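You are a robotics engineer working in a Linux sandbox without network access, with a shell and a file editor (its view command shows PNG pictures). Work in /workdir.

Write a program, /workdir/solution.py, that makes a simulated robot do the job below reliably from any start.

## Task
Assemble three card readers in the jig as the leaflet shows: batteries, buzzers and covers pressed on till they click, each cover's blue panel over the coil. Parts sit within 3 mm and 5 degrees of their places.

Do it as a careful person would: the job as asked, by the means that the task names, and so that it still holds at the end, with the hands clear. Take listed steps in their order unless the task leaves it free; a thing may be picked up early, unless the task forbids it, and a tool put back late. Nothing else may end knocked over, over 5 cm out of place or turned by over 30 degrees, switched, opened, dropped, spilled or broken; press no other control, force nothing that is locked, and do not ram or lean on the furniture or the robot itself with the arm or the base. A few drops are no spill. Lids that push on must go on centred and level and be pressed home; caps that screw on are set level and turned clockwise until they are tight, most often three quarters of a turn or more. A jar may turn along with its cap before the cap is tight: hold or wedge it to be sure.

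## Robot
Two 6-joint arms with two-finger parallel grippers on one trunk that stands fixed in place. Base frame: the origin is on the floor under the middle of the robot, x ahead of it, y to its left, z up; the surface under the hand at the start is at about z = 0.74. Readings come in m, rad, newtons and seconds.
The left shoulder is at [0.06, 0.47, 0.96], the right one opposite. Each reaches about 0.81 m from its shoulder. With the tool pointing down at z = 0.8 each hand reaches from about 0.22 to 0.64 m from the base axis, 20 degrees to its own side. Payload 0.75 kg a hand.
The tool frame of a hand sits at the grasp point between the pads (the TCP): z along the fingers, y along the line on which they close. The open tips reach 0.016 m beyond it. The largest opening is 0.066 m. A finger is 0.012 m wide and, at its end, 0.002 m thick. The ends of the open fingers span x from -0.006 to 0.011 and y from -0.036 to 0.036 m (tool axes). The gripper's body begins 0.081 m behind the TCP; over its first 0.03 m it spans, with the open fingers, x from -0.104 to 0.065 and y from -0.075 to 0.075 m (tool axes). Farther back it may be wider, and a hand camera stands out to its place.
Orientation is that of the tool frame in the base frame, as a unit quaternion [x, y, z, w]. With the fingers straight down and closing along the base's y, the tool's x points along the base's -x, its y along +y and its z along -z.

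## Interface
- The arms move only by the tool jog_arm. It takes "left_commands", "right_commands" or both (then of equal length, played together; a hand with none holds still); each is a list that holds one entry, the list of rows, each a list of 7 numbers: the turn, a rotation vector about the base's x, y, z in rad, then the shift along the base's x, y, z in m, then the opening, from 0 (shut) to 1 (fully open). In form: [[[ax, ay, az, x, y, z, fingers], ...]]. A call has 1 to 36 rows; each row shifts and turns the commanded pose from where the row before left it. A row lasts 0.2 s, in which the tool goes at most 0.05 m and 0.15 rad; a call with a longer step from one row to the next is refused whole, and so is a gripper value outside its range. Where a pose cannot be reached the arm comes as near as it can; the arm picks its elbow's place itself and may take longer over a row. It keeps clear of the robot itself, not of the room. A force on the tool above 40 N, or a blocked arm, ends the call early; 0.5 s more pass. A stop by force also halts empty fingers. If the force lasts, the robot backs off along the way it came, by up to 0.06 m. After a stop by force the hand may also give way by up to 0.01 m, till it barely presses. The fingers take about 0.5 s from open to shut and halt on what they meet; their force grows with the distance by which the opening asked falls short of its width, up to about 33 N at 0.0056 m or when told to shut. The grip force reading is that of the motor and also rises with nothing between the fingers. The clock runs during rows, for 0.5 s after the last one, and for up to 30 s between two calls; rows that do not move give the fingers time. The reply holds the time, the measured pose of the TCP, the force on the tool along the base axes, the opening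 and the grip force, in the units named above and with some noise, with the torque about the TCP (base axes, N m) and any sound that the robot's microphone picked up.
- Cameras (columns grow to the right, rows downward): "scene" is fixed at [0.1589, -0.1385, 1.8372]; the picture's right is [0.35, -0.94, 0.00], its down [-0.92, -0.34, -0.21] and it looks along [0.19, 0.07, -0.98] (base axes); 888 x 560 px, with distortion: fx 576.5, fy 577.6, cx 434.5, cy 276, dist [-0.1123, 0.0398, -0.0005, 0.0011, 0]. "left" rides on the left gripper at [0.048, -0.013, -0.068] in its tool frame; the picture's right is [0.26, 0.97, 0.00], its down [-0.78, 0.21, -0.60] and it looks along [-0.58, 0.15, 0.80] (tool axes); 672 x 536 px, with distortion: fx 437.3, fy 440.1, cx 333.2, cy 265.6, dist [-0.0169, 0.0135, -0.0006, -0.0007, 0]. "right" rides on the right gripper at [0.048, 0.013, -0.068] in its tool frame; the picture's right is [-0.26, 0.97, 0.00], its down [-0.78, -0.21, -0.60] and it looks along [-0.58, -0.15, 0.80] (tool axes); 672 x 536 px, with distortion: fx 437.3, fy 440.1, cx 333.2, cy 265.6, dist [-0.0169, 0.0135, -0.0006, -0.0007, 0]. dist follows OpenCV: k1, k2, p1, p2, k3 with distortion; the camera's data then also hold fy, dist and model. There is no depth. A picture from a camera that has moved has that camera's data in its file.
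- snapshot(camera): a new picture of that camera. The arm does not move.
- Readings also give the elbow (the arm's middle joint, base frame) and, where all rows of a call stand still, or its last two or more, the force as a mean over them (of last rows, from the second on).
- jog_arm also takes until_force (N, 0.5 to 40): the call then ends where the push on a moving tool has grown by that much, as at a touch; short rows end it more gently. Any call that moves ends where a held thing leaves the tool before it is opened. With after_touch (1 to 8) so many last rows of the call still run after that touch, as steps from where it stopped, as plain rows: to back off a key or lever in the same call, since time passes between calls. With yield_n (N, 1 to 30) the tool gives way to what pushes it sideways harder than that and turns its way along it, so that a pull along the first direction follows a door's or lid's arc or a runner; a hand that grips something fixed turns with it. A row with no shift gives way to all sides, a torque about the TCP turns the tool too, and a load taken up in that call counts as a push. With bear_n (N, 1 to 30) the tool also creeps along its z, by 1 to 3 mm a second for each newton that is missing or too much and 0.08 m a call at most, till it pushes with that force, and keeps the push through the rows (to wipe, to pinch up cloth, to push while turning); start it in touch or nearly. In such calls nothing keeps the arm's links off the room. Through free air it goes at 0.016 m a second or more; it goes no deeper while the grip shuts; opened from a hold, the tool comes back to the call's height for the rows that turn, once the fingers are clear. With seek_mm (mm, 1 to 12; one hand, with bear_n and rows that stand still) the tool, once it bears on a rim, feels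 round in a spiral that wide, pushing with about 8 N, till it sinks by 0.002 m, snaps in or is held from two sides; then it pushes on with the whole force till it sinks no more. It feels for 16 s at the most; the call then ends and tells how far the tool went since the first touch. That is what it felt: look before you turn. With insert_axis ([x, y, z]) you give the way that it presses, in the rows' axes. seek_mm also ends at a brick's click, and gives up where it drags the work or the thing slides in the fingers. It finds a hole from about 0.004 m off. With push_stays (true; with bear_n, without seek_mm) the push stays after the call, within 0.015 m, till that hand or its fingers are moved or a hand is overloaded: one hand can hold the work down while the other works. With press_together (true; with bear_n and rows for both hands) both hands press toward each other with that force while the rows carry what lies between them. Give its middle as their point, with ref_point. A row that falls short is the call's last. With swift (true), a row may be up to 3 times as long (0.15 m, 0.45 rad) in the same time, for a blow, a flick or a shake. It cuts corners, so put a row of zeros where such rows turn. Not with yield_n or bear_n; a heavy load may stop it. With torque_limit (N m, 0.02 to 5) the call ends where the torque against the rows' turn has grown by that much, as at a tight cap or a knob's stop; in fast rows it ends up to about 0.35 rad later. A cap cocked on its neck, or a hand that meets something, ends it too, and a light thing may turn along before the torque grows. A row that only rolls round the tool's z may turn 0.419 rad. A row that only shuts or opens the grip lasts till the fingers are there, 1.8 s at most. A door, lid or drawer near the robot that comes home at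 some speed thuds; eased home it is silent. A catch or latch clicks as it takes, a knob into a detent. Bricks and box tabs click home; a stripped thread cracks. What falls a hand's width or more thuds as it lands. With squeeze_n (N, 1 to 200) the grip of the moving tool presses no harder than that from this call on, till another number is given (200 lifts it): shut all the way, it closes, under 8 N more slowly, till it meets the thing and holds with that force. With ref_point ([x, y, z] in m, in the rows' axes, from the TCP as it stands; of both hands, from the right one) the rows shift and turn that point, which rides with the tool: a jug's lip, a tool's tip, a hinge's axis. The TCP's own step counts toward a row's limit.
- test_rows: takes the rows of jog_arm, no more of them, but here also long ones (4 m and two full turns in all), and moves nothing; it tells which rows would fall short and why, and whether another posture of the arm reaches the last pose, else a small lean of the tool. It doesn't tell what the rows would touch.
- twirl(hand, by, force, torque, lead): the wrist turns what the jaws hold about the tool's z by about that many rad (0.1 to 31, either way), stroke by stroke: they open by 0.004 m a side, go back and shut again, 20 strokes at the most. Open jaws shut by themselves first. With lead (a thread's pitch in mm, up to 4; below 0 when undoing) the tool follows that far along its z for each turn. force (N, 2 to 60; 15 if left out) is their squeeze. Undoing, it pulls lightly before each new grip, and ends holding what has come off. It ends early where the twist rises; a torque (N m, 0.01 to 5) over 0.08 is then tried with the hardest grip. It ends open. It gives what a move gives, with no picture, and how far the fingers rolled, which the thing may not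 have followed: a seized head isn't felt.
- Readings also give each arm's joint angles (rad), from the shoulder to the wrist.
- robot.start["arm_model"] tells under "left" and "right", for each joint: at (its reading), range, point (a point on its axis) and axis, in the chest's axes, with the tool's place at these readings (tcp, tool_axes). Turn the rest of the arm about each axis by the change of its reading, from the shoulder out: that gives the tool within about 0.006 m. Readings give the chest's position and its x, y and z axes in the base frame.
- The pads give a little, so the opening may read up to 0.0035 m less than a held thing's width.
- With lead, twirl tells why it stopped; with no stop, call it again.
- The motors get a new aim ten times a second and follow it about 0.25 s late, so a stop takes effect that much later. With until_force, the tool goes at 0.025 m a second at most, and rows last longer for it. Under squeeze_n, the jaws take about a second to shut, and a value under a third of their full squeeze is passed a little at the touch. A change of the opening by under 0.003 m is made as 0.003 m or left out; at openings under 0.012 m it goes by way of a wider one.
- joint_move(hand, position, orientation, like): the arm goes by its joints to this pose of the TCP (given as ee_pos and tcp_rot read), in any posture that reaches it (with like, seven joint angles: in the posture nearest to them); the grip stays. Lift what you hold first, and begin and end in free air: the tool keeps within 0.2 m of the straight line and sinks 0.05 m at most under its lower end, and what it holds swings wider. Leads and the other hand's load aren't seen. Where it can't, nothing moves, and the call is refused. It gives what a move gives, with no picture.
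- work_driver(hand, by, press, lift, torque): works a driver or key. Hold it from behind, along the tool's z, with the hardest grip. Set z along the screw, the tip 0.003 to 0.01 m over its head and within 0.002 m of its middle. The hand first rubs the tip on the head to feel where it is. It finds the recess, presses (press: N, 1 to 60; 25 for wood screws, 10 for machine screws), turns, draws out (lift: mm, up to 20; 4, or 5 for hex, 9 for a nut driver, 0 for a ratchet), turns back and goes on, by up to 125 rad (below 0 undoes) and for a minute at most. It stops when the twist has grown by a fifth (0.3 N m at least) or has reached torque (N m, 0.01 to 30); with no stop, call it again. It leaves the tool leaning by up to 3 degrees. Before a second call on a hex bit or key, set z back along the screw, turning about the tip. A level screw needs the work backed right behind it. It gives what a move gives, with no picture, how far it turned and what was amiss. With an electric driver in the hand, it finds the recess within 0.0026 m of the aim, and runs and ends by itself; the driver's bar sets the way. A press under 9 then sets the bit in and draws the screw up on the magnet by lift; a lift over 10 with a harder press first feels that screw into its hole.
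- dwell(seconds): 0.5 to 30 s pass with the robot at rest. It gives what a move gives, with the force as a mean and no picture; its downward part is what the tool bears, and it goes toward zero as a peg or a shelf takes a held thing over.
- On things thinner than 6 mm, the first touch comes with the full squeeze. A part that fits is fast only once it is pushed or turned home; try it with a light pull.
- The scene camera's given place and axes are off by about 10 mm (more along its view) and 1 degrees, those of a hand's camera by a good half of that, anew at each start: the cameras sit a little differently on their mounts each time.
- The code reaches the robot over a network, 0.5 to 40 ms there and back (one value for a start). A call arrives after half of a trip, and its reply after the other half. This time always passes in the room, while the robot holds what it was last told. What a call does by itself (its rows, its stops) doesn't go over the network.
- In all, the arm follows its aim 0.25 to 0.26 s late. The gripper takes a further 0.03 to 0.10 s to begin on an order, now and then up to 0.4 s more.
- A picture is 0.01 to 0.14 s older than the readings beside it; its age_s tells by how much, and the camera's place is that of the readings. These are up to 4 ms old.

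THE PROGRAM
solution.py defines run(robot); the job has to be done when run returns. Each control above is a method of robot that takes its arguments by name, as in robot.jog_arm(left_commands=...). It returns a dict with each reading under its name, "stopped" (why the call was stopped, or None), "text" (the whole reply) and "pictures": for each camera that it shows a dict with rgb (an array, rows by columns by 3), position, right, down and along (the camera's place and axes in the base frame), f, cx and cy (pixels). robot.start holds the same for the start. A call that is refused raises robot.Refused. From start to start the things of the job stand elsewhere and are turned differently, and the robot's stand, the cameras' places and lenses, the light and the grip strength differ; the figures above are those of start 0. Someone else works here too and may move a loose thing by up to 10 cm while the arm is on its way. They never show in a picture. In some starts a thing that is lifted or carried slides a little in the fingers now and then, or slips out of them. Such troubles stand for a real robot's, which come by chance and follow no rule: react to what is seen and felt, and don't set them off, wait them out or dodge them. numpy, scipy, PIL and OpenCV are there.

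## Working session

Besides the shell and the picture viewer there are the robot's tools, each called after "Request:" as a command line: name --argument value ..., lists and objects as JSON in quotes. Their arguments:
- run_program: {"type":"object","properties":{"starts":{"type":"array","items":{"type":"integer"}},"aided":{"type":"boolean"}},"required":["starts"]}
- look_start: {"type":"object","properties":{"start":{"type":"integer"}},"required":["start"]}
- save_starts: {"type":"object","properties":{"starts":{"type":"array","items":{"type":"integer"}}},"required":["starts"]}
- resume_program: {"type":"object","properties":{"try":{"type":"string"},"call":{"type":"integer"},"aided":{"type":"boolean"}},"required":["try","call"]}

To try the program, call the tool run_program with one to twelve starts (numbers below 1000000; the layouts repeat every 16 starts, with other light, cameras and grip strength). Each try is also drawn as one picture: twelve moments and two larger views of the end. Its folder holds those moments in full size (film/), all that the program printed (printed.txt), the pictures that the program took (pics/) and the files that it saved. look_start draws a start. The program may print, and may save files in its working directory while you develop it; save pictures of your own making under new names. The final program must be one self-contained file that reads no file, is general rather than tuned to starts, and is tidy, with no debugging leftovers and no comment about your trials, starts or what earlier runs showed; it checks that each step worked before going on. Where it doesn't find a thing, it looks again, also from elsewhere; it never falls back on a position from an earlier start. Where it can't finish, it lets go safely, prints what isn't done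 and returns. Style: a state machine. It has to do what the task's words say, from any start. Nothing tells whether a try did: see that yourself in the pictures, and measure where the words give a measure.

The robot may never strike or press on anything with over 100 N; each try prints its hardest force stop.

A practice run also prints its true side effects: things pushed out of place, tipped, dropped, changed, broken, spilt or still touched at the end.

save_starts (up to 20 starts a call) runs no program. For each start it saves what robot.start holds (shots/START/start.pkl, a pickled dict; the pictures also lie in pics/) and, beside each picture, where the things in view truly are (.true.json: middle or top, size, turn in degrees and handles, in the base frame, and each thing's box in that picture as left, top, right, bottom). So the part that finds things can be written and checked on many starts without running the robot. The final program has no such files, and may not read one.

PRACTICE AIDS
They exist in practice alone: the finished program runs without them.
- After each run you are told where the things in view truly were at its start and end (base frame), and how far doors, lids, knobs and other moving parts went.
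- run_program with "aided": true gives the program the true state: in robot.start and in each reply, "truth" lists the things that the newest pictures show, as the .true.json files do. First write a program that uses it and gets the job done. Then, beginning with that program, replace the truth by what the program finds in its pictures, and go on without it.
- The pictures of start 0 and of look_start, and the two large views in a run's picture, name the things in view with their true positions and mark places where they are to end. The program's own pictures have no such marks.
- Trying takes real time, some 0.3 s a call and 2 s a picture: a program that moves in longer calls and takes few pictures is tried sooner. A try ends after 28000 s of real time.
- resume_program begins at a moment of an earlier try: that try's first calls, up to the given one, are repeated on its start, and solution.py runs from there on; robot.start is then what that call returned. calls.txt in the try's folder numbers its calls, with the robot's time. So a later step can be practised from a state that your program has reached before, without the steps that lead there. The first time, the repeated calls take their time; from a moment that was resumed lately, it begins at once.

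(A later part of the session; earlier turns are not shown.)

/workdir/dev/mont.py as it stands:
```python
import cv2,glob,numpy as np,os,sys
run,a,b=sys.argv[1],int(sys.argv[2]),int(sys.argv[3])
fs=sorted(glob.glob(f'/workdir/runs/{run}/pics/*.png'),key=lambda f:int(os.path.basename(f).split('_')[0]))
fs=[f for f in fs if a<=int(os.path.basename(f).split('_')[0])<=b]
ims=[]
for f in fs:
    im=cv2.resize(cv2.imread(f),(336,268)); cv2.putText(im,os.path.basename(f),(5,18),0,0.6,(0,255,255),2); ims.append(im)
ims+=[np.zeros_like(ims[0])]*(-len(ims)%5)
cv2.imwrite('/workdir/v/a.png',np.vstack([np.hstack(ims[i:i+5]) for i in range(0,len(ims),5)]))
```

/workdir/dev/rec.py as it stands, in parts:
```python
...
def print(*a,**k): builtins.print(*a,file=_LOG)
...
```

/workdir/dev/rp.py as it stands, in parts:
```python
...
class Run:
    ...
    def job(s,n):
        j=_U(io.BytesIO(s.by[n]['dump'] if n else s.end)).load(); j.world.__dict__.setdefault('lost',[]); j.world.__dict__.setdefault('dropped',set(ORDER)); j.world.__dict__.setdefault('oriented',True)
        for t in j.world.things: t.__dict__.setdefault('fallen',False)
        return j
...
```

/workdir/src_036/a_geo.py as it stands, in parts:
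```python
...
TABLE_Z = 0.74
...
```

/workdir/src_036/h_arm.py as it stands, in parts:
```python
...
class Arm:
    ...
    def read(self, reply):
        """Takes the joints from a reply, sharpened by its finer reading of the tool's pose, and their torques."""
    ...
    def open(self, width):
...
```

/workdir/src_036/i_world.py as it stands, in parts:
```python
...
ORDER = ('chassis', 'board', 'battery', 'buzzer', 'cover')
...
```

Request:
run_program --starts '[229,230,231,232,233,234,235,236,237,238,239,240]' --aided true

```text
start 229: the program ran to its end; ended at 494 s after 435 calls; force stops 0; side effects: none; picture: runs/039_start229/film.png
truly, at the start (base frame, m): reader chassis middle [0.29, 0.105, 0.749], turned -2.0 degrees; reader board middle [0.362, 0.231, 0.756], turned -98.0 degrees; reader chassis middle [0.396, 0.386, 0.749], turned 109.0 degrees; reader board middle [0.363, 0.15, 0.756], turned -88.0 degrees; reader chassis middle [0.535, 0.257, 0.749], turned -128.0 degrees; reader board middle [0.363, 0.072, 0.756], turned -86.0 degrees; battery pack middle [0.296, -0.105, 0.747], turned 92.0 degrees; buzzer middle [0.585, -0.302, 0.747], turned -30.0 degrees; reader cover middle [0.507, -0.288, 0.75], turned -29.0 degrees; buzzer middle [0.487, -0.519, 0.747], turned -47.0 degrees; reader cover middle [0.424, -0.4, 0.75], turned -92.0 degrees; battery pack middle [0.467, 0.101, 0.747], turned -139.0 degrees; buzzer middle [0.402, -0.115, 0.747], turned -145.0 degrees; reader cover middle [0.612, -0.465, 0.75], turned -80.0 degrees; leaflet middle [0.687, -0.097, 0.887], turned -90.0 degrees
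truly, at the end (base frame, m): reader chassis middle [0.509, -0.089, 0.766], turned -90.0 degrees; reader board middle [0.531, -0.179, 0.774], turned -90.0 degrees; reader chassis middle [0.508, 0.001, 0.766], turned -90.0 degrees; reader board middle [0.53, 0.001, 0.774], turned -90.0 degrees; reader chassis middle [0.509, -0.179, 0.766], turned -90.0 degrees; reader board middle [0.531, -0.089, 0.774], turned -90.0 degrees; battery pack middle [0.296, -0.105, 0.747], turned 92.0 degrees; reader cover middle [0.507, -0.288, 0.75], turned -29.0 degrees; battery pack middle [0.331, -0.182, 0.747], turned -68.0 degrees; buzzer middle [0.487, -0.519, 0.747], turned -47.0 degrees; reader cover middle [0.424, -0.4, 0.75], turned -92.0 degrees; battery pack middle [0.469, 0.101, 0.747], turned -141.0 degrees; buzzer middle [0.402, -0.115, 0.747], turned -145.0 degrees; reader cover middle [0.612, -0.465, 0.75], turned -80.0 degrees
PLAN {('chassis', 1): np.str_('bring'), ('board', 1): np.str_('bring'), ('board', 2): np.str_('bring')}
bring: SABOTAGE chassis row 11/29
bring: SABOTAGE board row 3/11
bring: SABOTAGE board row 1/10
All three card readers are assembled.
END t=494 calls=435 cpu=53

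start 230: the program ran to its end; ended at 578 s after 473 calls; force stops 0; side effects: none; picture: runs/039_start230/film.png
truly, at the start (base frame, m): reader chassis middle [0.47, 0.144, 0.749], turned 55.0 degrees; reader board middle [0.313, 0.228, 0.756], turned -93.0 degrees; reader chassis middle [0.299, 0.351, 0.749], turned 164.0 degrees; reader board middle [0.313, 0.15, 0.756], turned -88.0 degrees; reader chassis middle [0.421, 0.303, 0.749], turned -7.0 degrees; reader board middle [0.313, 0.072, 0.756], turned -86.0 degrees; battery pack middle [0.321, -0.085, 0.747], turned -140.0 degrees; buzzer middle [0.392, -0.394, 0.747], turned -101.0 degrees; reader cover middle [0.339, -0.336, 0.75], turned -92.0 degrees; battery pack middle [0.341, -0.469, 0.747], turned -46.0 degrees; buzzer middle [0.59, -0.37, 0.747], turned -172.0 degrees; reader cover middle [0.46, -0.385, 0.75], turned -8.0 degrees; battery pack middle [0.31, -0.224, 0.747], turned -135.0 degrees; buzzer middle [0.26, -0.118, 0.747], turned -178.0 degrees; reader cover middle [0.442, -0.571, 0.75], turned 33.0 degrees; leaflet middle [0.611, -0.088, 0.887], turned -90.0 degrees
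truly, at the end (base frame, m): reader chassis middle [0.459, -0.18, 0.766], turned -90.0 degrees; reader board middle [0.481, -0.089, 0.774], turned -90.0 degrees; reader chassis middle [0.459, -0.089, 0.766], turned -90.0 degrees; reader board middle [0.48, 0.0, 0.774], turned -90.0 degrees; reader chassis middle [0.457, 0.001, 0.766], turned -90.0 degrees; reader board middle [0.481, -0.18, 0.774], turned -90.0 degrees; battery pack middle [0.228, -0.059, 0.747], turned -1.0 degrees; buzzer middle [0.392, -0.394, 0.747], turned -101.0 degrees; reader cover middle [0.339, -0.336, 0.75], turned -92.0 degrees; battery pack middle [0.341, -0.469, 0.747], turned -46.0 degrees; buzzer middle [0.59, -0.37, 0.747], turned -172.0 degrees; reader cover middle [0.46, -0.385, 0.75], turned -8.0 degrees; battery pack middle [0.31, -0.224, 0.747], turned -135.0 degrees; buzzer middle [0.26, -0.118, 0.747], turned -178.0 degrees; reader cover middle [0.442, -0.571, 0.75], turned 33.0 degrees
PLAN {('chassis', 2): np.str_('bring'), ('board', 0): np.str_('insert'), ('board', 1): np.str_('bring')}
bring: SABOTAGE chassis row 5/31
bring: SABOTAGE board row 3/11
All three card readers are assembled.
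END t=578 calls=473 cpu=71

start 231: the program ran to its end; ended at 674 s after 519 calls; force stops 0; side effects: none; picture: runs/039_start231/film.png
truly, at the start (base frame, m): reader chassis middle [0.512, 0.063, 0.749], turned 76.0 degrees; reader board middle [0.36, 0.18, 0.756], turned -90.0 degrees; reader chassis middle [0.493, 0.196, 0.749], turned -167.0 degrees; reader board middle [0.363, 0.1, 0.756], turned -88.0 degrees; reader chassis middle [0.612, 0.252, 0.749], turned 39.0 degrees; reader board middle [0.363, 0.022, 0.756], turned -86.0 degrees; battery pack middle [0.337, -0.133, 0.747], turned 150.0 degrees; buzzer middle [0.385, -0.131, 0.747], turned 159.0 degrees; reader cover middle [0.433, -0.347, 0.75], turned -121.0 degrees; battery pack middle [0.329, -0.065, 0.747], turned -107.0 degrees; buzzer middle [0.489, -0.446, 0.747], turned -66.0 degrees; reader cover middle [0.374, -0.564, 0.75], turned -89.0 degrees; battery pack middle [0.636, -0.398, 0.747], turned 71.0 degrees; buzzer middle [0.325, -0.288, 0.747], turned -74.0 degrees; reader cover middle [0.499, -0.561, 0.75], turned 180.0 degrees; leaflet middle [0.672, -0.104, 0.887], turned -87.0 degrees
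truly, at the end (base frame, m): reader chassis middle [0.509, -0.229, 0.766], turned -90.0 degrees; reader board middle [0.529, -0.141, 0.774], turned -89.0 degrees; reader chassis middle [0.507, -0.141, 0.766], turned -90.0 degrees; reader board middle [0.531, -0.05, 0.774], turned -90.0 degrees; reader chassis middle [0.509, -0.05, 0.766], turned -90.0 degrees; reader board middle [0.531, -0.229, 0.774], turned -90.0 degrees; battery pack middle [0.337, -0.133, 0.747], turned 150.0 degrees; buzzer middle [0.385, -0.131, 0.747], turned 159.0 degrees; reader cover middle [0.433, -0.347, 0.75], turned -121.0 degrees; battery pack middle [0.329, -0.065, 0.747], turned -107.0 degrees; buzzer middle [0.489, -0.446, 0.747], turned -66.0 degrees; reader cover middle [0.374, -0.564, 0.75], turned -89.0 degrees; battery pack middle [0.636, -0.398, 0.747], turned 71.0 degrees; buzzer middle [0.325, -0.288, 0.747], turned -74.0 degrees; reader cover middle [0.499, -0.561, 0.75], turned 180.0 degrees
PLAN {('chassis', 1): np.str_('insert'), ('board', 0): np.str_('bring'), ('board', 1): np.str_('bring')}
insert: SABOTAGE chassis row 1/2
put_aside: the left arm was stopped: stopped in row 8 (left hand): the held thing left the tool; the commanded
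bring: SABOTAGE board row 0/6
bring: SABOTAGE board row 6/8
All three card readers are assembled.
END t=674 calls=519 cpu=75

start 232: the program ran to its end; ended at 352 s after 205 calls; force stops 0; side effects: none; picture: runs/039_start232/film.png
truly, at the start (base frame, m): reader chassis middle [0.432, 0.275, 0.749], turned 78.0 degrees; reader board middle [0.313, 0.383, 0.756], turned -92.0 degrees; reader chassis middle [0.472, 0.372, 0.749], turned -85.0 degrees; reader board middle [0.313, 0.3, 0.756], turned -88.0 degrees; reader chassis middle [0.6, 0.511, 0.749], turned -149.0 degrees; reader board middle [0.311, 0.219, 0.756], turned -90.0 degrees; battery pack middle [0.245, 0.147, 0.747], turned 95.0 degrees; buzzer middle [0.523, -0.384, 0.747], turned 10.0 degrees; reader cover middle [0.559, -0.248, 0.75], turned -60.0 degrees; battery pack middle [0.401, -0.153, 0.747], turned 6.0 degrees; buzzer middle [0.316, -0.101, 0.747], turned -136.0 degrees; reader cover middle [0.328, -0.195, 0.75], turned 168.0 degrees; battery pack middle [0.249, -0.013, 0.747], turned 146.0 degrees; buzzer middle [0.593, -0.373, 0.747], turned -29.0 degrees; reader cover middle [0.319, -0.334, 0.75], turned 85.0 degrees; leaflet middle [0.613, 0.06, 0.887], turned -89.0 degrees
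truly, at the end (base frame, m): reader chassis middle [0.458, 0.15, 0.766], turned -90.0 degrees; reader board middle [0.313, 0.383, 0.756], turned -92.0 degrees; reader chassis middle [0.459, 0.059, 0.766], turned -90.0 degrees; reader board middle [0.313, 0.3, 0.756], turned -88.0 degrees; reader chassis middle [0.465, 0.277, 0.749], turned 153.0 degrees; reader board middle [0.311, 0.219, 0.756], turned -90.0 degrees; battery pack middle [0.245, 0.147, 0.747], turned 95.0 degrees; buzzer middle [0.523, -0.384, 0.747], turned 10.0 degrees; reader cover middle [0.328, -0.195, 0.75], turned 168.0 degrees; battery pack middle [0.249, -0.013, 0.747], turned 146.0 degrees; buzzer middle [0.593, -0.373, 0.747], turned -29.0 degrees; reader cover middle [0.319, -0.334, 0.75], turned 85.0 degrees; untested board middle [0.256, -0.746, 0.777], turned -90.0 degrees; untested board middle [0.36, -0.746, 0.777], turned -90.0 degrees; untested board middle [0.256, -0.82, 0.777], turned -90.0 degrees; untested board middle [0.36, -0.82, 0.777], turned -90.0 degrees
PLAN {('chassis', 2): np.str_('bring'), ('board', 0): np.str_('bring'), ('board', 1): np.str_('bring')}
bring: SABOTAGE chassis row 26/52
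Not done: the chassis of reader 3, the board of reader 1, the board of reader 2, the board of reader 3
END t=352 calls=205 cpu=72

start 233: the program ran to its end; ended at 479 s after 398 calls; force stops 0; side effects: none; picture: runs/039_start233/film.png
truly, at the start (base frame, m): reader chassis middle [0.486, 0.198, 0.749], turned 152.0 degrees; reader board middle [0.363, 0.278, 0.756], turned -93.0 degrees; reader chassis middle [0.275, 0.236, 0.749], turned -179.0 degrees; reader board middle [0.361, 0.2, 0.756], turned -93.0 degrees; reader chassis middle [0.651, 0.432, 0.749], turned -159.0 degrees; reader board middle [0.363, 0.122, 0.756], turned -86.0 degrees; battery pack middle [0.352, -0.03, 0.747], turned -58.0 degrees; buzzer middle [0.299, -0.144, 0.747], turned 69.0 degrees; reader cover middle [0.391, -0.186, 0.75], turned -122.0 degrees; battery pack middle [0.359, -0.348, 0.747], turned -16.0 degrees; buzzer middle [0.29, -0.345, 0.747], turned 83.0 degrees; reader cover middle [0.54, -0.346, 0.75], turned -117.0 degrees; battery pack middle [0.302, 0.025, 0.747], turned -9.0 degrees; buzzer middle [0.487, -0.216, 0.747], turned 50.0 degrees; reader cover middle [0.501, -0.516, 0.75], turned 132.0 degrees; leaflet middle [0.675, -0.003, 0.887], turned -89.0 degrees
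truly, at the end (base frame, m): reader chassis middle [0.507, 0.051, 0.766], turned -90.0 degrees; reader board middle [0.53, -0.041, 0.774], turned -90.0 degrees; reader chassis middle [0.509, -0.13, 0.766], turned -90.0 degrees; reader board middle [0.531, -0.13, 0.774], turned -90.0 degrees; reader chassis middle [0.508, -0.041, 0.766], turned -90.0 degrees; reader board middle [0.53, 0.05, 0.774], turned -90.0 degrees; battery pack middle [0.352, -0.03, 0.747], turned -58.0 degrees; buzzer middle [0.299, -0.144, 0.747], turned 69.0 degrees; reader cover middle [0.391, -0.186, 0.75], turned -122.0 degrees; battery pack middle [0.359, -0.348, 0.747], turned -16.0 degrees; buzzer middle [0.29, -0.345, 0.747], turned 83.0 degrees; reader cover middle [0.54, -0.346, 0.75], turned -117.0 degrees; battery pack middle [0.302, 0.025, 0.747], turned -9.0 degrees; buzzer middle [0.487, -0.216, 0.747], turned 50.0 degrees; reader cover middle [0.501, -0.516, 0.75], turned 132.0 degrees; untested board middle [0.306, -0.846, 0.777], turned -90.0 degrees
PLAN {('chassis', 1): np.str_('insert'), ('board', 1): np.str_('bring'), ('board', 3): np.str_('bring')}
bring: SABOTAGE board row 9/18
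bring: SABOTAGE board row 7/12
All three card readers are assembled.
END t=479 calls=398 cpu=45

start 234: the program ran to its end; ended at 472 s after 380 calls; force stops 0; side effects: none; picture: runs/039_start234/film.png
truly, at the start (base frame, m): reader chassis middle [0.433, 0.235, 0.749], turned 80.0 degrees; reader board middle [0.313, 0.326, 0.756], turned -93.0 degrees; reader chassis middle [0.571, 0.305, 0.749], turned -94.0 degrees; reader board middle [0.313, 0.25, 0.756], turned -88.0 degrees; reader chassis middle [0.515, 0.422, 0.749], turned -44.0 degrees; reader board middle [0.313, 0.172, 0.756], turned -86.0 degrees; battery pack middle [0.358, -0.19, 0.747], turned 128.0 degrees; buzzer middle [0.497, -0.17, 0.747], turned -103.0 degrees; reader cover middle [0.362, -0.342, 0.75], turned 134.0 degrees; battery pack middle [0.318, -0.006, 0.747], turned 43.0 degrees; buzzer middle [0.231, -0.056, 0.747], turned -126.0 degrees; reader cover middle [0.534, -0.273, 0.75], turned 47.0 degrees; battery pack middle [0.304, 0.082, 0.747], turned 18.0 degrees; buzzer middle [0.257, -0.303, 0.747], turned -28.0 degrees; reader cover middle [0.439, -0.455, 0.75], turned -100.0 degrees; leaflet middle [0.627, 0.028, 0.887], turned -93.0 degrees
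truly, at the end (base frame, m): reader chassis middle [0.458, 0.1, 0.766], turned -90.0 degrees; reader board middle [0.48, 0.099, 0.774], turned -90.0 degrees; reader chassis middle [0.459, -0.08, 0.766], turned -90.0 degrees; reader board middle [0.481, -0.08, 0.774], turned -90.0 degrees; reader chassis middle [0.459, 0.009, 0.766], turned -90.0 degrees; reader board middle [0.481, 0.009, 0.774], turned -90.0 degrees; battery pack middle [0.358, -0.19, 0.747], turned 128.0 degrees; buzzer middle [0.497, -0.17, 0.747], turned -103.0 degrees; reader cover middle [0.362, -0.342, 0.75], turned 134.0 degrees; battery pack middle [0.318, -0.006, 0.747], turned 43.0 degrees; buzzer middle [0.231, -0.056, 0.747], turned -126.0 degrees; reader cover middle [0.534, -0.273, 0.75], turned 47.0 degrees; battery pack middle [0.304, 0.082, 0.747], turned 18.0 degrees; buzzer middle [0.257, -0.303, 0.747], turned -28.0 degrees; reader cover middle [0.439, -0.455, 0.75], turned -100.0 degrees; untested board middle [0.256, -0.796, 0.777], turned -90.0 degrees
PLAN {('chassis', 2): np.str_('insert'), ('board', 0): np.str_('bring'), ('board', 1): np.str_('insert')}
set_down: SABOTAGE chassis row 0/2
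bring: SABOTAGE board row 7/8
grip: the fingers did not close on the board
insert: SABOTAGE board row 0/3
All three card readers are assembled.
END t=472 calls=380 cpu=52

start 235: the program ran to its end; ended at 624 s after 503 calls; force stops 0; side effects: none; picture: runs/039_start235/film.png
truly, at the start (base frame, m): reader chassis middle [0.466, 0.288, 0.749], turned 17.0 degrees; reader board middle [0.413, 0.18, 0.756], turned -97.0 degrees; reader chassis middle [0.637, 0.138, 0.749], turned -105.0 degrees; reader board middle [0.413, 0.1, 0.756], turned -88.0 degrees; reader chassis middle [0.332, 0.205, 0.749], turned 6.0 degrees; reader board middle [0.413, 0.022, 0.756], turned -86.0 degrees; battery pack middle [0.526, 0.097, 0.747], turned 91.0 degrees; buzzer middle [0.452, -0.149, 0.747], turned -117.0 degrees; reader cover middle [0.383, -0.365, 0.75], turned 155.0 degrees; battery pack middle [0.346, -0.101, 0.747], turned 94.0 degrees; buzzer middle [0.537, -0.339, 0.747], turned 36.0 degrees; reader cover middle [0.396, -0.546, 0.75], turned -176.0 degrees; battery pack middle [0.482, 0.045, 0.747], turned 34.0 degrees; buzzer middle [0.534, -0.566, 0.747], turned -38.0 degrees; reader cover middle [0.501, -0.427, 0.75], turned 16.0 degrees; leaflet middle [0.732, -0.14, 0.887], turned -90.0 degrees
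truly, at the end (base frame, m): reader chassis middle [0.559, -0.23, 0.766], turned -90.0 degrees; reader board middle [0.581, -0.23, 0.774], turned -90.0 degrees; reader chassis middle [0.558, -0.14, 0.766], turned -90.0 degrees; reader board middle [0.581, -0.049, 0.774], turned -89.0 degrees; reader chassis middle [0.559, -0.049, 0.766], turned -90.0 degrees; reader board middle [0.579, -0.14, 0.774], turned -90.0 degrees; battery pack middle [0.526, 0.097, 0.747], turned 91.0 degrees; buzzer middle [0.452, -0.149, 0.747], turned -117.0 degrees; reader cover middle [0.383, -0.365, 0.75], turned 155.0 degrees; battery pack middle [0.346, -0.101, 0.747], turned 94.0 degrees; buzzer middle [0.537, -0.339, 0.747], turned 36.0 degrees; reader cover middle [0.396, -0.546, 0.75], turned -176.0 degrees; battery pack middle [0.482, 0.045, 0.747], turned 34.0 degrees; buzzer middle [0.534, -0.566, 0.747], turned -38.0 degrees; reader cover middle [0.501, -0.427, 0.75], turned 16.0 degrees
PLAN {('chassis', 2): np.str_('bring'), ('board', 2): np.str_('bring'), ('board', 3): np.str_('bring')}
bring: SABOTAGE chassis row 2/7
bring: SABOTAGE board row 30/44
bring: SABOTAGE board row 3/14
All three card readers are assembled.
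END t=624 calls=503 cpu=69

start 236: the program ran to its end; ended at 526 s after 447 calls; force stops 0; side effects: none; picture: runs/039_start236/film.png
truly, at the start (base frame, m): reader chassis middle [0.465, 0.137, 0.749], turned 43.0 degrees; reader board middle [0.313, 0.228, 0.756], turned -93.0 degrees; reader chassis middle [0.54, 0.307, 0.749], turned 64.0 degrees; reader board middle [0.313, 0.15, 0.756], turned -88.0 degrees; reader chassis middle [0.376, 0.33, 0.749], turned -56.0 degrees; reader board middle [0.313, 0.072, 0.756], turned -86.0 degrees; battery pack middle [0.349, -0.029, 0.747], turned 157.0 degrees; buzzer middle [0.41, -0.304, 0.747], turned -168.0 degrees; reader cover middle [0.439, -0.565, 0.75], turned -96.0 degrees; battery pack middle [0.248, -0.005, 0.747], turned -172.0 degrees; buzzer middle [0.34, -0.079, 0.747], turned -11.0 degrees; reader cover middle [0.328, -0.446, 0.75], turned -70.0 degrees; battery pack middle [0.332, -0.154, 0.747], turned 169.0 degrees; buzzer middle [0.493, -0.305, 0.747], turned -164.0 degrees; reader cover middle [0.605, -0.489, 0.75], turned 98.0 degrees; leaflet middle [0.632, -0.09, 0.887], turned -90.0 degrees
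truly, at the end (base frame, m): reader chassis middle [0.459, -0.09, 0.766], turned -90.0 degrees; reader board middle [0.48, -0.18, 0.774], turned -90.0 degrees; reader chassis middle [0.458, -0.179, 0.766], turned -90.0 degrees; reader board middle [0.481, -0.001, 0.774], turned -90.0 degrees; reader chassis middle [0.459, -0.001, 0.766], turned -90.0 degrees; reader board middle [0.481, -0.091, 0.774], turned -90.0 degrees; battery pack middle [0.349, -0.029, 0.747], turned 157.0 degrees; buzzer middle [0.41, -0.304, 0.747], turned -168.0 degrees; reader cover middle [0.439, -0.565, 0.75], turned -96.0 degrees; battery pack middle [0.248, -0.005, 0.747], turned -172.0 degrees; buzzer middle [0.34, -0.079, 0.747], turned -11.0 degrees; reader cover middle [0.328, -0.446, 0.75], turned -70.0 degrees; battery pack middle [0.332, -0.154, 0.747], turned 169.0 degrees; buzzer middle [0.493, -0.305, 0.747], turned -164.0 degrees; reader cover middle [0.605, -0.489, 0.75], turned 98.0 degrees
PLAN {('chassis', 3): np.str_('bring'), ('board', 3): np.str_('insert'), ('board', 2): np.str_('bring')}
bring: SABOTAGE chassis row 3/16
bring: SABOTAGE board row 7/18
insert: SABOTAGE board row 1/2
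All three card readers are assembled.
END t=526 calls=447 cpu=54

start 237: the program ran to its end; ended at 525 s after 450 calls; force stops 0; side effects: none; picture: runs/039_start237/film.png
truly, at the start (base frame, m): reader chassis middle [0.531, 0.189, 0.749], turned -125.0 degrees; reader board middle [0.363, 0.278, 0.756], turned -93.0 degrees; reader chassis middle [0.447, 0.386, 0.749], turned 69.0 degrees; reader board middle [0.363, 0.2, 0.756], turned -88.0 degrees; reader chassis middle [0.62, 0.383, 0.749], turned 126.0 degrees; reader board middle [0.363, 0.122, 0.756], turned -86.0 degrees; battery pack middle [0.402, -0.046, 0.747], turned 23.0 degrees; buzzer middle [0.493, -0.236, 0.747], turned 78.0 degrees; reader cover middle [0.66, -0.372, 0.75], turned 4.0 degrees; battery pack middle [0.451, -0.351, 0.747], turned -137.0 degrees; buzzer middle [0.533, -0.392, 0.747], turned -105.0 degrees; reader cover middle [0.312, -0.326, 0.75], turned -174.0 degrees; battery pack middle [0.29, 0.041, 0.747], turned -107.0 degrees; buzzer middle [0.38, 0.014, 0.747], turned -170.0 degrees; reader cover middle [0.331, -0.46, 0.75], turned 99.0 degrees; leaflet middle [0.688, 0.041, 0.887], turned -90.0 degrees
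truly, at the end (base frame, m): reader chassis middle [0.509, -0.039, 0.766], turned -90.0 degrees; reader board middle [0.531, -0.129, 0.774], turned -90.0 degrees; reader chassis middle [0.508, 0.051, 0.766], turned -90.0 degrees; reader board middle [0.531, -0.039, 0.774], turned -90.0 degrees; reader chassis middle [0.509, -0.129, 0.766], turned -90.0 degrees; reader board middle [0.529, 0.051, 0.774], turned -90.0 degrees; battery pack middle [0.402, -0.046, 0.747], turned 23.0 degrees; buzzer middle [0.493, -0.236, 0.747], turned 78.0 degrees; reader cover middle [0.66, -0.372, 0.75], turned 4.0 degrees; battery pack middle [0.451, -0.351, 0.747], turned -137.0 degrees; buzzer middle [0.533, -0.392, 0.747], turned -105.0 degrees; reader cover middle [0.312, -0.326, 0.75], turned -174.0 degrees; battery pack middle [0.29, 0.041, 0.747], turned -107.0 degrees; buzzer middle [0.38, 0.014, 0.747], turned -170.0 degrees; reader cover middle [0.331, -0.46, 0.75], turned 99.0 degrees
PLAN {('chassis', 0): np.str_('insert'), ('board', 3): np.str_('insert'), ('board', 0): np.str_('bring')}
insert: SABOTAGE chassis row 2/3
bring: SABOTAGE board row 8/9
All three card readers are assembled.
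END t=525 calls=450 cpu=56

start 238: the program ran to its end; ended at 583 s after 456 calls; force stops 0; side effects: none; picture: runs/039_start238/film.png
truly, at the start (base frame, m): reader chassis middle [0.537, 0.119, 0.749], turned -80.0 degrees; reader board middle [0.413, 0.228, 0.756], turned -93.0 degrees; reader chassis middle [0.555, 0.223, 0.749], turned -115.0 degrees; reader board middle [0.413, 0.15, 0.756], turned -88.0 degrees; reader chassis middle [0.536, 0.383, 0.749], turned 37.0 degrees; reader board middle [0.415, 0.071, 0.756], turned -89.0 degrees; battery pack middle [0.448, -0.211, 0.747], turned -89.0 degrees; buzzer middle [0.338, -0.044, 0.747], turned -162.0 degrees; reader cover middle [0.581, -0.294, 0.75], turned -77.0 degrees; battery pack middle [0.362, -0.113, 0.747], turned 86.0 degrees; buzzer middle [0.343, -0.303, 0.747], turned 6.0 degrees; reader cover middle [0.713, -0.346, 0.75], turned -163.0 degrees; battery pack middle [0.458, -0.052, 0.747], turned 47.0 degrees; buzzer middle [0.409, -0.251, 0.747], turned -144.0 degrees; reader cover middle [0.5, -0.52, 0.75], turned 18.0 degrees; leaflet middle [0.729, -0.058, 0.887], turned -91.0 degrees
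truly, at the end (base frame, m): reader chassis middle [0.559, -0.001, 0.766], turned -90.0 degrees; reader board middle [0.58, -0.18, 0.774], turned -90.0 degrees; reader chassis middle [0.558, -0.09, 0.766], turned -90.0 degrees; reader board middle [0.581, 0.0, 0.774], turned -90.0 degrees; reader chassis middle [0.558, -0.18, 0.766], turned -90.0 degrees; reader board middle [0.581, -0.09, 0.774], turned -90.0 degrees; battery pack middle [0.448, -0.211, 0.747], turned -89.0 degrees; buzzer middle [0.338, -0.044, 0.747], turned -162.0 degrees; reader cover middle [0.581, -0.294, 0.75], turned -77.0 degrees; battery pack middle [0.362, -0.113, 0.747], turned 86.0 degrees; buzzer middle [0.343, -0.303, 0.747], turned 6.0 degrees; reader cover middle [0.713, -0.346, 0.75], turned -163.0 degrees; battery pack middle [0.454, -0.05, 0.747], turned 53.0 degrees; buzzer middle [0.409, -0.251, 0.747], turned -144.0 degrees; reader cover middle [0.5, -0.52, 0.75], turned 18.0 degrees
PLAN {('chassis', 3): np.str_('insert'), ('board', 1): np.str_('insert'), ('board', 2): np.str_('bring')}
set_down: SABOTAGE chassis row 0/2
set_down: SABOTAGE board row 1/2
bring: SABOTAGE board row 25/43
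All three card readers are assembled.
END t=583 calls=456 cpu=60

start 239: the program ran to its end; ended at 618 s after 506 calls; force stops 0; side effects: none; picture: runs/039_start239/film.png
truly, at the start (base frame, m): reader chassis middle [0.514, 0.18, 0.749], turned 104.0 degrees; reader board middle [0.36, 0.277, 0.756], turned -93.0 degrees; reader chassis middle [0.519, 0.274, 0.749], turned -96.0 degrees; reader board middle [0.363, 0.2, 0.756], turned -88.0 degrees; reader chassis middle [0.543, 0.414, 0.749], turned 21.0 degrees; reader board middle [0.363, 0.122, 0.756], turned -86.0 degrees; battery pack middle [0.375, -0.17, 0.747], turned 162.0 degrees; buzzer middle [0.348, 0.004, 0.747], turned 120.0 degrees; reader cover middle [0.342, -0.254, 0.75], turned -119.0 degrees; battery pack middle [0.287, 0.153, 0.747], turned -76.0 degrees; buzzer middle [0.348, -0.108, 0.747], turned -73.0 degrees; reader cover middle [0.626, -0.353, 0.75], turned -48.0 degrees; battery pack middle [0.293, 0.009, 0.747], turned -143.0 degrees; buzzer middle [0.405, -0.075, 0.747], turned -105.0 degrees; reader cover middle [0.431, -0.393, 0.75], turned 43.0 degrees; leaflet middle [0.673, -0.041, 0.887], turned -88.0 degrees
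truly, at the end (base frame, m): reader chassis middle [0.509, -0.129, 0.766], turned -90.0 degrees; reader board middle [0.531, -0.039, 0.774], turned -90.0 degrees; reader chassis middle [0.508, -0.04, 0.766], turned -90.0 degrees; reader board middle [0.531, -0.129, 0.774], turned -90.0 degrees; reader chassis middle [0.509, 0.049, 0.766], turned -90.0 degrees; reader board middle [0.531, 0.049, 0.774], turned -90.0 degrees; battery pack middle [0.375, -0.17, 0.747], turned 162.0 degrees; buzzer middle [0.348, 0.004, 0.747], turned 120.0 degrees; reader cover middle [0.342, -0.254, 0.75], turned -119.0 degrees; battery pack middle [0.287, 0.153, 0.747], turned -76.0 degrees; buzzer middle [0.348, -0.108, 0.747], turned -73.0 degrees; reader cover middle [0.626, -0.353, 0.75], turned -48.0 degrees; battery pack middle [0.293, 0.009, 0.747], turned -143.0 degrees; buzzer middle [0.405, -0.075, 0.747], turned -105.0 degrees; reader cover middle [0.431, -0.393, 0.75], turned 43.0 degrees
PLAN {('chassis', 2): np.str_('bring'), ('board', 3): np.str_('grip'), ('board', 0): np.str_('bring')}
bring: SABOTAGE chassis row 3/17
bring: SABOTAGE board row 2/9
grip: the fingers did not close on the board
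grip: SABOTAGE board row 1/4
All three card readers are assembled.
END t=618 calls=506 cpu=60

start 240: the program ran to its end; ended at 566 s after 489 calls; force stops 0; side effects: none; picture: runs/039_start240/film.png
truly, at the start (base frame, m): reader chassis middle [0.518, 0.172, 0.749], turned -83.0 degrees; reader board middle [0.363, 0.278, 0.756], turned -93.0 degrees; reader chassis middle [0.552, 0.274, 0.749], turned -108.0 degrees; reader board middle [0.363, 0.2, 0.756], turned -88.0 degrees; reader chassis middle [0.467, 0.373, 0.749], turned 82.0 degrees; reader board middle [0.363, 0.122, 0.756], turned -86.0 degrees; battery pack middle [0.336, -0.122, 0.747], turned -59.0 degrees; buzzer middle [0.326, -0.181, 0.747], turned 144.0 degrees; reader cover middle [0.477, -0.244, 0.75], turned -94.0 degrees; battery pack middle [0.342, -0.309, 0.747], turned -17.0 degrees; buzzer middle [0.327, -0.075, 0.747], turned -95.0 degrees; reader cover middle [0.472, -0.375, 0.75], turned -76.0 degrees; battery pack middle [0.379, -0.014, 0.747], turned -133.0 degrees; buzzer middle [0.385, -0.43, 0.747], turned -81.0 degrees; reader cover middle [0.613, -0.454, 0.75], turned -86.0 degrees; leaflet middle [0.669, -0.013, 0.887], turned -94.0 degrees
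truly, at the end (base frame, m): reader chassis middle [0.509, 0.049, 0.766], turned -90.0 degrees; reader board middle [0.531, -0.129, 0.774], turned -90.0 degrees; reader chassis middle [0.509, -0.129, 0.766], turned -90.0 degrees; reader board middle [0.531, -0.04, 0.774], turned -90.0 degrees; reader chassis middle [0.508, -0.04, 0.766], turned -90.0 degrees; reader board middle [0.531, 0.049, 0.774], turned -90.0 degrees; battery pack middle [0.336, -0.122, 0.747], turned -59.0 degrees; buzzer middle [0.326, -0.181, 0.747], turned 144.0 degrees; reader cover middle [0.477, -0.244, 0.75], turned -94.0 degrees; battery pack middle [0.342, -0.309, 0.747], turned -17.0 degrees; buzzer middle [0.327, -0.075, 0.747], turned -95.0 degrees; reader cover middle [0.472, -0.375, 0.75], turned -76.0 degrees; battery pack middle [0.379, -0.014, 0.747], turned -133.0 degrees; buzzer middle [0.385, -0.43, 0.747], turned -81.0 degrees; reader cover middle [0.613, -0.454, 0.75], turned -86.0 degrees; untested board middle [0.306, -0.846, 0.777], turned -90.0 degrees
PLAN {('chassis', 0): np.str_('bring'), ('board', 2): np.str_('grip'), ('board', 1): np.str_('bring')}
bring: SABOTAGE chassis row 0/5
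bring: SABOTAGE board row 8/12
grip: SABOTAGE board row 3/4
All three card readers are assembled.
END t=566 calls=489 cpu=53
```

```bash
cd /workdir && ./pl 039_start232 | grep -v -E '^ (line|lower|lean|open)' | grep -B6 -A40 -m1 -E "^bring: " | cut -c1-170; python3 - <<'EOF'
exec(open('/workdir/dev/rp.py').read())
R=Run('039_start232')
for e in R.log[::-1]:
    T=[t for t in e['reply'].get('truth') or [] if 'chassis' in t['name'] and t['centre'][2]<0.76]
    if T: print(e['n'],T); break
EOF
```

```text
[#115 154s] APPROACH left chas(598,511) pitch -35 -> nest 2 cost 1.0
 look #118 l: chas q0.68 s2
[#118 166s] GRIP 
 held #134 q0.54 n1480 s0 [-0.1 -0.2 0.4 0.1 0.4 0.3]
 look #134 l: chas q0.54 s0
[#134 179s] BRING 
bring: SABOTAGE chassis row 26/52
[#136 187s] RECOVER 
 forget chas(418,301)
 look #140 l: leaf q0.84 s2, jig q0.82 s2, chas q0.78 s0, chas q0.53 s0
[#140 190s] SEARCH 
 look #142 l: leaf q1.00 s4, jig q0.69 s3, chas q0.67 s1, boar q0.98 s1, boar q0.98 s5, boar q0.85 s2, batt q1.00 s0
[#142 195s] SEARCH 
 look #144 l: jig q0.69 s0
[#144 198s] SEARCH 
 look #146 l: leaf q1.00 s1, jig q0.74 s0, chas q0.63 s1, boar q0.99 s1, boar q0.98 s1, boar q0.85 s0
[#146 202s] SEARCH 
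 look #148 l: jig q0.68 s3, chas q0.76 s0, boar q0.82 s3, boar q0.85 s1, boar q0.85 s2
[#148 206s] SEARCH 
 look #151 r: cove q1.00 s1, buzz q0.99 s0, buzz q0.99 s0
[#151 213s] SEARCH 
 look #153 r: leaf q1.00 s0, jig q0.85 s2, chas q0.75 s0, cove q1.00 s1, cove q1.00 s0, cove q1.00 s1, batt q0.91 s1, batt q1.00 s0, batt q1.00 s0, buzz q0.96 s0
[#153 216s] SEARCH 
 look #156 l: jig q0.78 s2, chas q0.68 s0, chas q0.54 s0, boar q0.82 s2, boar q0.87 s1, boar q0.93 s0, batt q0.95 s0
[#156 225s] SEARCH 
 look #158 l: leaf q0.83 s3, jig q0.80 s3, chas q0.75 s0, chas q0.76 s0, boar q0.94 s1, boar q0.97 s0
[#158 232s] SEARCH 
 look #160 l: 
[#160 236s] SEARCH 
 look #162 l: leaf q0.93 s1, jig q0.88 s1, chas q0.64 s0, cove q0.99 s0, buzz q0.85 s0, buzz q0.94 s0, buzz q0.98 s0
[#162 240s] SEARCH 
 look #164 l: leaf q1.00 s2, jig q0.77 s3, chas q0.64 s1, boar q0.79 s1, boar q0.90 s1, boar q0.78 s0
[#164 246s] SEARCH 
 look #166 l: leaf q1.00 s1, jig q0.65 s1, boar q0.96 s0, boar q0.97 s1, boar q0.88 s0
[#166 251s] SEARCH 
 look #168 l: leaf q1.00 s0, jig q0.86 s2, chas q0.66 s1, chas q0.68 s1
[#168 255s] SEARCH 
 look #170 l: boar q0.96 s5, boar q0.88 s1, boar q0.85 s0, batt q1.00 s1
[#170 261s] SEARCH 
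 look #172 l: leaf q1.00 s2, jig q0.65 s1, chas q0.62 s1, boar q0.96 s1, boar q0.98 s1, boar q0.89 s0
[#172 265s] SEARCH 
 look #174 l: leaf q0.71 s0, jig q0.80 s0, chas q0.74 s1, chas q0.74 s0, boar q0.97 s0, boar q0.95 s0, boar q0.77 s1
[#174 270s] SEARCH 
 look #177 r: cove q1.00 s0, buzz q1.00 s0, buzz q0.99 s0
[#177 276s] SEARCH 
 look #179 r: cove q1.00 s0, cove q0.99 s0, cove q0.91 s0, batt q1.00 s0, batt q1.00 s0, buzz q0.99 s0
[#179 279s] SEARCH 
205 [{'name': 'reader chassis', 'centre': [0.465, 0.277, 0.749], 'size': [0.054, 0.112, 0.018], 'yaw': 153.0, 'tilt': 180, 'foot_top_z': [0.74, 0.758]}]
```

```bash
cd /workdir && python3 - <<'EOF'
exec(open('/workdir/dev/rp.py').read())
R=Run('039_start232')
for n in range(133,138):
    e=R.by[n]; r=e['reply']
    if e['kind']=='snapshot': continue
    rows=np.array(e['args']['left_commands'][0]); print(n,len(rows),r['left_ee_pos'],np.round(quat:=Rotation.from_quat(r['left_tcp_rot']).as_matrix()[:,2],2),np.round(r['left_joint angles'],2), np.round(np.cumsum(rows[:,5])[::3]*1e3))
EOF
python3 dev/mont.py 039_start232 140 156; sed -n 1,200p src/f_find.py
```

```text
133 6 [0.5924, 0.5164, 0.7876] [ 0.26 -0.48 -0.84] [-0.29  0.8   0.    1.38  0.71  0.97  1.36] [12. 48.]
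135 28 [0.4201, 0.2999, 0.8775] [ 0.11  0.07 -0.99] [ 0.5   0.25  0.    1.89 -0.14  0.95 -0.38] [ 24.  82. 102.  93.  86.  80.  76.  73.  73.  74.]
136 3 [0.4201, 0.2994, 0.878] [ 0.11  0.07 -0.99] [ 0.5   0.25  0.    1.88 -0.14  0.95 -0.39] [0.]


# ------------------------------------------------------- finding by colour

# Lightness, redness and blueness as log ratios to the bench's colour: means, then spreads.
COLOURS = {
    'table': ((-0.08, 0.0, 0.0), (0.25, 0.045, 0.05)),
    'grey': ((-0.12, -0.14, 0.19), (0.28, 0.04, 0.045)),
    'white': ((0.38, -0.12, 0.145), (0.14, 0.04, 0.04)),
    'navy': ((-0.44, -0.34, 0.53), (0.25, 0.08, 0.09)),
    'blue': ((-0.26, -0.48, 0.53), (0.26, 0.08, 0.08)),
    'sky': ((0.08, -0.54, 0.36), (0.26, 0.1, 0.07)),
    'yellow': ((0.1, 0.02, -0.7), (0.35, 0.08, 0.3)),
    'green': ((0.2, -0.17, -0.04), (0.2, 0.05, 0.07)),
    'black': ((-0.93, -0.1, 0.13), (0.28, 0.06, 0.09)),
}
LOOKS_LIKE = {'grey': ['grey'], 'shade': ['grey'], 'white': ['white', 'grey'], 'gold': ['yellow', 'table'],
              'navy': ['navy', 'blue'], 'blue': ['blue', 'navy'], 'sky': ['sky'], 'yellow': ['yellow'],
              'green': ['green'], 'pale': ['green'], 'black': ['black'], 'gloss': ['black', 'grey'],
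              'dot': ['yellow', 'table']}
KEY_PAINT = {'jig': 'blue', 'chassis': 'grey', 'board': 'green', 'battery': 'sky', 'buzzer': 'black', 'cover': 'white'}
UNDERSIDE_PAINT = {'board': 'gloss'}
CELL = {'jig': 4 * MM, 'chassis': 2 * MM, 'board': 1.5 * MM, 'battery': MM, 'buzzer': MM, 'cover': 2 * MM}
SEARCH_YAWS = {'jig': np.arange(-110, -69, 4) * DEG, 'battery': np.arange(0, 180, 12) * DEG, 'buzzer': [0.0],
               **dict.fromkeys(('chassis', 'board', 'cover'), np.arange(0, 360, 10) * DEG)}


def colour_features(rgb):
    logs = np.log(cv2.GaussianBlur(rgb.astype(np.float32), (0, 0), 1.1) + 6)
    return np.dstack([logs[..., 1], logs[..., 0] - logs[..., 1], logs[..., 2] - logs[..., 1]])


def first_bench_colour(view):
    """The bench's colour under any colour cast: of what shows on its plane, it is most, and warmer than the rest."""
    plane = np.stack(np.meshgrid(np.linspace(0.25, 0.6, 50), np.linspace(-0.5, 0.5, 100), TABLE_Z), -1).reshape(-1, 3)
    pixels = view.pixels(carry(inv(view.pose), plane))
    columns, rows = np.round(pixels[view.inside(pixels)]).astype(int).T
    samples = colour_features(view.rgb)[rows, columns]
    samples = samples[samples[:, 0] > np.percentile(samples[:, 0], 80) - 0.5]
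    order = np.argsort(samples[:, 1] - samples[:, 2])
    return np.median(samples[order[int(0.55 * len(order)):int(0.85 * len(order)) + 1]], 0)


def bench_colour(features, known):
    """The bench's colour in this picture if enough of it shows, else the known one."""
    samples = features[::3, ::3].reshape(-1, 3)
    wood = samples[(np.abs(samples - known) < [0.6, 0.07, 0.08]).all(1)]
    if len(wood) < 0.12 * len(samples):
        return known
    return np.r_[np.percentile(wood[:, 0], 60), np.median(wood[:, 1:], 0)]


def colour_chances(features, bench):
    """For each colour class a map of how likely each pixel belongs to it."""
    relative = features - bench.astype(np.float32)
    odds = {}
    for name, (mean, spread) in COLOURS.items():
        square = cv2.transform(((relative - np.float32(mean)) / np.float32(spread)) ** 2, np.ones((1, 3), np.float32))
        odds[name] = (1 + square / 8) ** -5.5 / np.float32(np.prod(spread))
    total = sum(odds.values()) + np.float32(0.3)
    return {name: value / total for name, value in odds.items()}


def fill_shape(image, shape, pose, to_pixels, values=None):
    """Paints the solids of a shape into an image, from the lowest up."""
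    points = carry(pose, np.vstack(shape.corners))
    bounds = np.cumsum([0] + [len(c) for c in shape.corners])
    pixels = np.round(np.clip(to_pixels(points), -3000, 3000) * 8).astype(np.int32)
    for k in np.argsort(np.maximum.reduceat(points[:, 2], bounds[:-1]), kind='stable'):
        hull = cv2.convexHull(pixels[bounds[k]:bounds[k + 1]])
        cv2.fillConvexPoly(image, hull, 1 if values is None else int(values[k]), 8, 3)
    return image


class Plan:
    """A picture's colour classes, laid out on a level plane."""

    def __init__(self, view, low, high, z, cell):
        self.view, self.low, self.z, self.cell = view, np.array(low), z, cell
        xs, ys = (np.arange(a, b, cell) for a, b in zip(low, high))
        points = carry(inv(view.pose), np.dstack([*np.meshgrid(xs, ys), np.full((len(ys), len(xs)), z)]))
        self.grid = view.pixels(points).astype(np.float32)
        self.shown = (self.lay(view.clear, 0) > 0.9) & (points[..., 2] > 0.02)
        self.maps = {}

    def lay(self, image, outside):
        return cv2.remap(image, self.grid, None, cv2.INTER_LINEAR, borderValue=outside)

    def chance(self, classes):
        """+1 where the picture shows one of these classes, -1 where it shows another, 0 where it is hidden."""
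        key = tuple(classes)
        if key not in self.maps:
            chance = sum(self.view.chances[name] * weight for name, weight in zip(classes, (1, 0.7)))
            self.maps[key] = (2 * self.lay(chance, 0) - 1) * self.shown
        return self.maps[key]

    def stencil(self, shape, pose, ground):
        """The parts of a shape's picture on this plane, centred on its origin: pairs of a chance map and a mask."""
        eye, edge = self.view.pose[:3, 3], max(2, round(0.005 / self.cell))

        def to_cells(points):
            flat = eye + (points - eye) * ((self.z - eye[2]) / np.minimum(points[:, 2:] - eye[2], -0.01))
            return (flat[:, :2] - pose[:2, 3]) / self.cell

        half = int(min(np.abs(to_cells(carry(pose, np.vstack(shape.corners)))).max(), 70)) + edge + 2
        image = np.zeros((2 * half + 1,) * 2, np.uint8)
        fill_shape(image, shape, pose, lambda points: to_cells(points) + half, shape.paints + 1)
        body = (image > 0).astype(np.uint8)
        ring = cv2.dilate(body, np.ones((2 * edge + 1,) * 2, np.uint8)) > body
        groups = {}
        for name, classes in LOOKS_LIKE.items():
            groups[tuple(classes)] = groups.get(tuple(classes), False) | (image == PAINT_INDEX[name] + 1)
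        return [(self.chance(classes), mask) for classes, mask in groups.items() if mask.any()] + [(ground, ring)], half

    def scores(self, shape, pose, ground, box):
        """How well the shape, turned as in `pose`, fits with its origin on each cell of a box of the plane."""
        parts, half = self.stencil(shape, pose, ground)
        total, weights = 0, 0
        for chance, mask in parts:
            padded = np.pad(chance, half)[box[1]:box[3] + 2 * half, box[0]:box[2] + 2 * half]
            weight = mask.sum() ** 0.6
            total = total + weight / mask.sum() * cv2.matchTemplate(padded, mask.astype(np.float32), cv2.TM_CCORR)
            weights += weight
        return total / weights


def candidates(view, kind, low, high, rest, grounds, least):
    """Poses in an area, best first, at which the picture's colours fit a part that lies as `rest` says.

    It lies on one of these colours or, with none given, on any but its own."""
    shape, cell = SEARCH_SHAPES[kind], CELL[kind]
    top = shape.heights(rest)
    size = np.sort(shape.high - shape.low)
    plan = Plan(view, np.array(low) - size[2] / 2, np.array(high) + size[2] / 2, (top.min() + 2 * top.max()) / 3, cell)
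    width = int(0.7 * size[1] / cell) | 1
    own = plan.chance(LOOKS_LIKE[(KEY_PAINT if rest[2, 2] > 0 else UNDERSIDE_PAINT)[kind]])
    dense, ground = cv2.blur(np.maximum(own, 0), (width, width)), plan.chance(grounds) if grounds else -own
    boxes, centres = cv2.connectedComponentsWithStats((dense > 0.15).astype(np.uint8))[2:]
    found = []
    for (x, y, w, h, _), centre in zip(boxes[1:], centres[1:]):
        box = [max(x - width, 0), max(y - width, 0), min(x + w + width, dense.shape[1]),
               min(y + h + width, dense.shape[0])]
        turned = [frame(np.r_[plan.low + centre * cell, 0], rot_z(yaw)) @ rest for yaw in SEARCH_YAWS[kind]]
        scores = np.array([plan.scores(shape, pose, ground, box) for pose in turned])
        for _ in range(3):
            k, row, column = np.unravel_index(scores.argmax(), scores.shape)
            if scores[k, row, column] < least:
                break
            place = plan.low + (np.array([column, row]) + box[:2]) * cell
            if np.all((place > low) & (place < high)):
                found.append((-scores[k, row, column], frame(np.r_[place, rest[2, 3]], turned[k][:3, :3])))
            scores[:, max(row - width, 0):row + width + 1, max(column - width, 0):column + width + 1] = -1
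    return [pose for _, pose in sorted(found, key=lambda item: item[0])]Traceback (most recent call last):
  File "<stdin>", line 6, in <module>
KeyError: 'left_commands'
```

View /workdir/v/a.png

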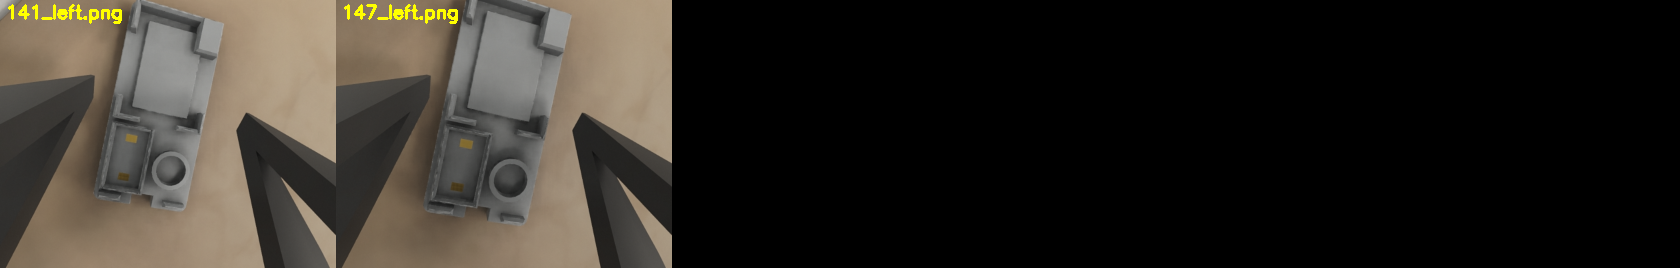

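```bash
cd /workdir && export OMP_NUM_THREADS=1 OPENBLAS_NUM_THREADS=1; cat > dev/h1.py <<'EOF'
exec(open('/workdir/dev/rp.py').read())
# highest TCP over the table in each carry
res=[]
for d in [d for p in sys.argv[1:] for d in sorted(glob.glob(f'/workdir/runs/{p}_*'))]:
    R=Run(os.path.basename(d)); z={}; cur=None; last=None
    for e in R.log:
        if e['kind']=='snapshot': last=e['n']
        if e['kind']!='jog_arm': continue
        h='left' if 'left_commands' in e['args'] else 'right'; rows=np.array(e['args'][h+'_commands'][0])
        if e['state']=='bring' and rows[0,6]==0 and h in z:
            zz=z[h]+np.cumsum(rows[:,5]); k=R.job(last).move.part.kind
            res.append((k,zz-TABLE_Z))
        z[h]=e['reply'][h+'_ee_pos'][2]
for k in ORDER:
    a=np.concatenate([z for kk,z in res if kk==k]); print(k,len(a),np.round(np.percentile(a,[10,50,75,90,97,100])*1e3))
EOF
python3 dev/h1.py 036 038; sed -n '/^class Thing/,$p' src/g_fit.py src/e_kin.py | head -60; grep -n "def resting" -A14 src/b_shape.py; grep -n "def turned" -A6 src/b_shape.py
```

```text
chassis 2813 [ 54.  81. 101. 113. 128. 169.]
board 2052 [ 51.  68.  78.  88. 100. 128.]
battery 1518 [ 62.  73.  82.  96. 108. 147.]
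buzzer 1052 [ 64.  79.  91. 113. 134. 149.]
cover 2406 [ 68.  96. 111. 129. 144. 172.]
class Thing(Body):
    """The jig or a part. Its parent is the arm that holds it or the thing that it sits in, if any."""

    def __init__(self, belief, kind, pose, spread):
        super().__init__(belief, pose, spread)
        self.kind, self.failures, self.fallen = kind, 0, False

    @property
    def tumbled(self):
        return self.pose[2, 2] < np.cos(45 * DEG)

    @property
    def shape(self):
        return (TUMBLED_SHAPES if self.tumbled else SHAPES)[self.kind]

    @property
    def middle(self):
        return carry(self.pose, self.shape.middle)

    @property
    def doubt(self):
        slot = self.belief.slot(self)[:2]
        return np.sqrt(self.belief.covariance[slot, slot].max())

    @property
    def level(self):
        return tilt_of(self.pose) < 8 * DEG

    @property
    def loose(self):
        return self.parent is None and self.kind not in ('jig', 'leaflet')


# -------------------------------------------------------------- kinematics

UPPER_ARM = np.array([0.0596, 0.0, 0.3])
FOREARM, HAND_LENGTH = 0.3, 0.1997
UPPER_LENGTH, UPPER_BEND = norm(UPPER_ARM), np.arctan2(UPPER_ARM[0], UPPER_ARM[2])
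JOINT_SLOTS = [0, 1, 3, 4, 5, 6]
JOINT_SIGNS = {'left': np.array([-1, 1, 1, -1, 1, -1]), 'right': np.ones(6)}
JOINT_LOW = np.array([-3.0, -1.75, 0.44, -2.9, 0.3, -2.98])
JOINT_HIGH = np.array([3.0, 1.195, 2.7, 2.9, 2.13, 2.98])
AIM_LOW = np.array([-3.04, -1.79, 0.28, -2.94, 0.15, -3.04])
AIM_HIGH = np.array([3.04, 1.218, 2.76, 2.96, 2.19, 3.04])


class Kinematics:
    """One arm: waist, shoulder, elbow and a spherical wrist."""

    def __init__(self, shoulder):
        self.shoulder = np.array(shoulder, float)

    def links(self, joints):
        """The tool's pose, and a point on and the direction of each joint's axis."""
        waist = rot_z(joints[0])
        upper, fore = waist @ rot_y(joints[1]), waist @ rot_y(joints[1] + joints[2])
        hand = fore @ rot_z(joints[3]) @ rot_y(joints[4])
        elbow = self.shoulder + upper @ UPPER_ARM
        wrist = elbow + FOREARM * fore[:, 2]
        tool = frame(wrist + HAND_LENGTH * hand[:, 2], hand @ rot_z(joints[5]))
81:    def resting(self, rotation):
82-        """The same, with its lowest point at the height of zero."""
83-        return shifted(self.turned(rotation), -self.heights(self.turned(rotation)).min() * UP)
84-
85-    def heights(self, pose):
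86-        return carry(pose, np.vstack(self.corners))[:, 2]
87-
88-    def distance(self, points, enough=0.02):
89-        """The least distance of some points from the shape, below zero inside it; never too great."""
90-        outside = norm(points - np.clip(points, self.low, self.high))
91-        near = points[outside < enough]
92-        if len(near) == 0:
93-            return outside.min()
94-        heights = self.planes[:, :3] @ near.T - self.planes[:, 3:]
95-        return min(np.maximum.reduceat(heights, self.starts).min(), enough)
77:    def turned(self, rotation):
78-        """The pose of the shape turned about its middle."""
79-        return frame(self.middle - rotation @ self.middle, rotation)
80-
81-    def resting(self, rotation):
82-        """The same, with its lowest point at the height of zero."""
83-        return shifted(self.turned(rotation), -self.heights(self.turned(rotation)).min() * UP)
```

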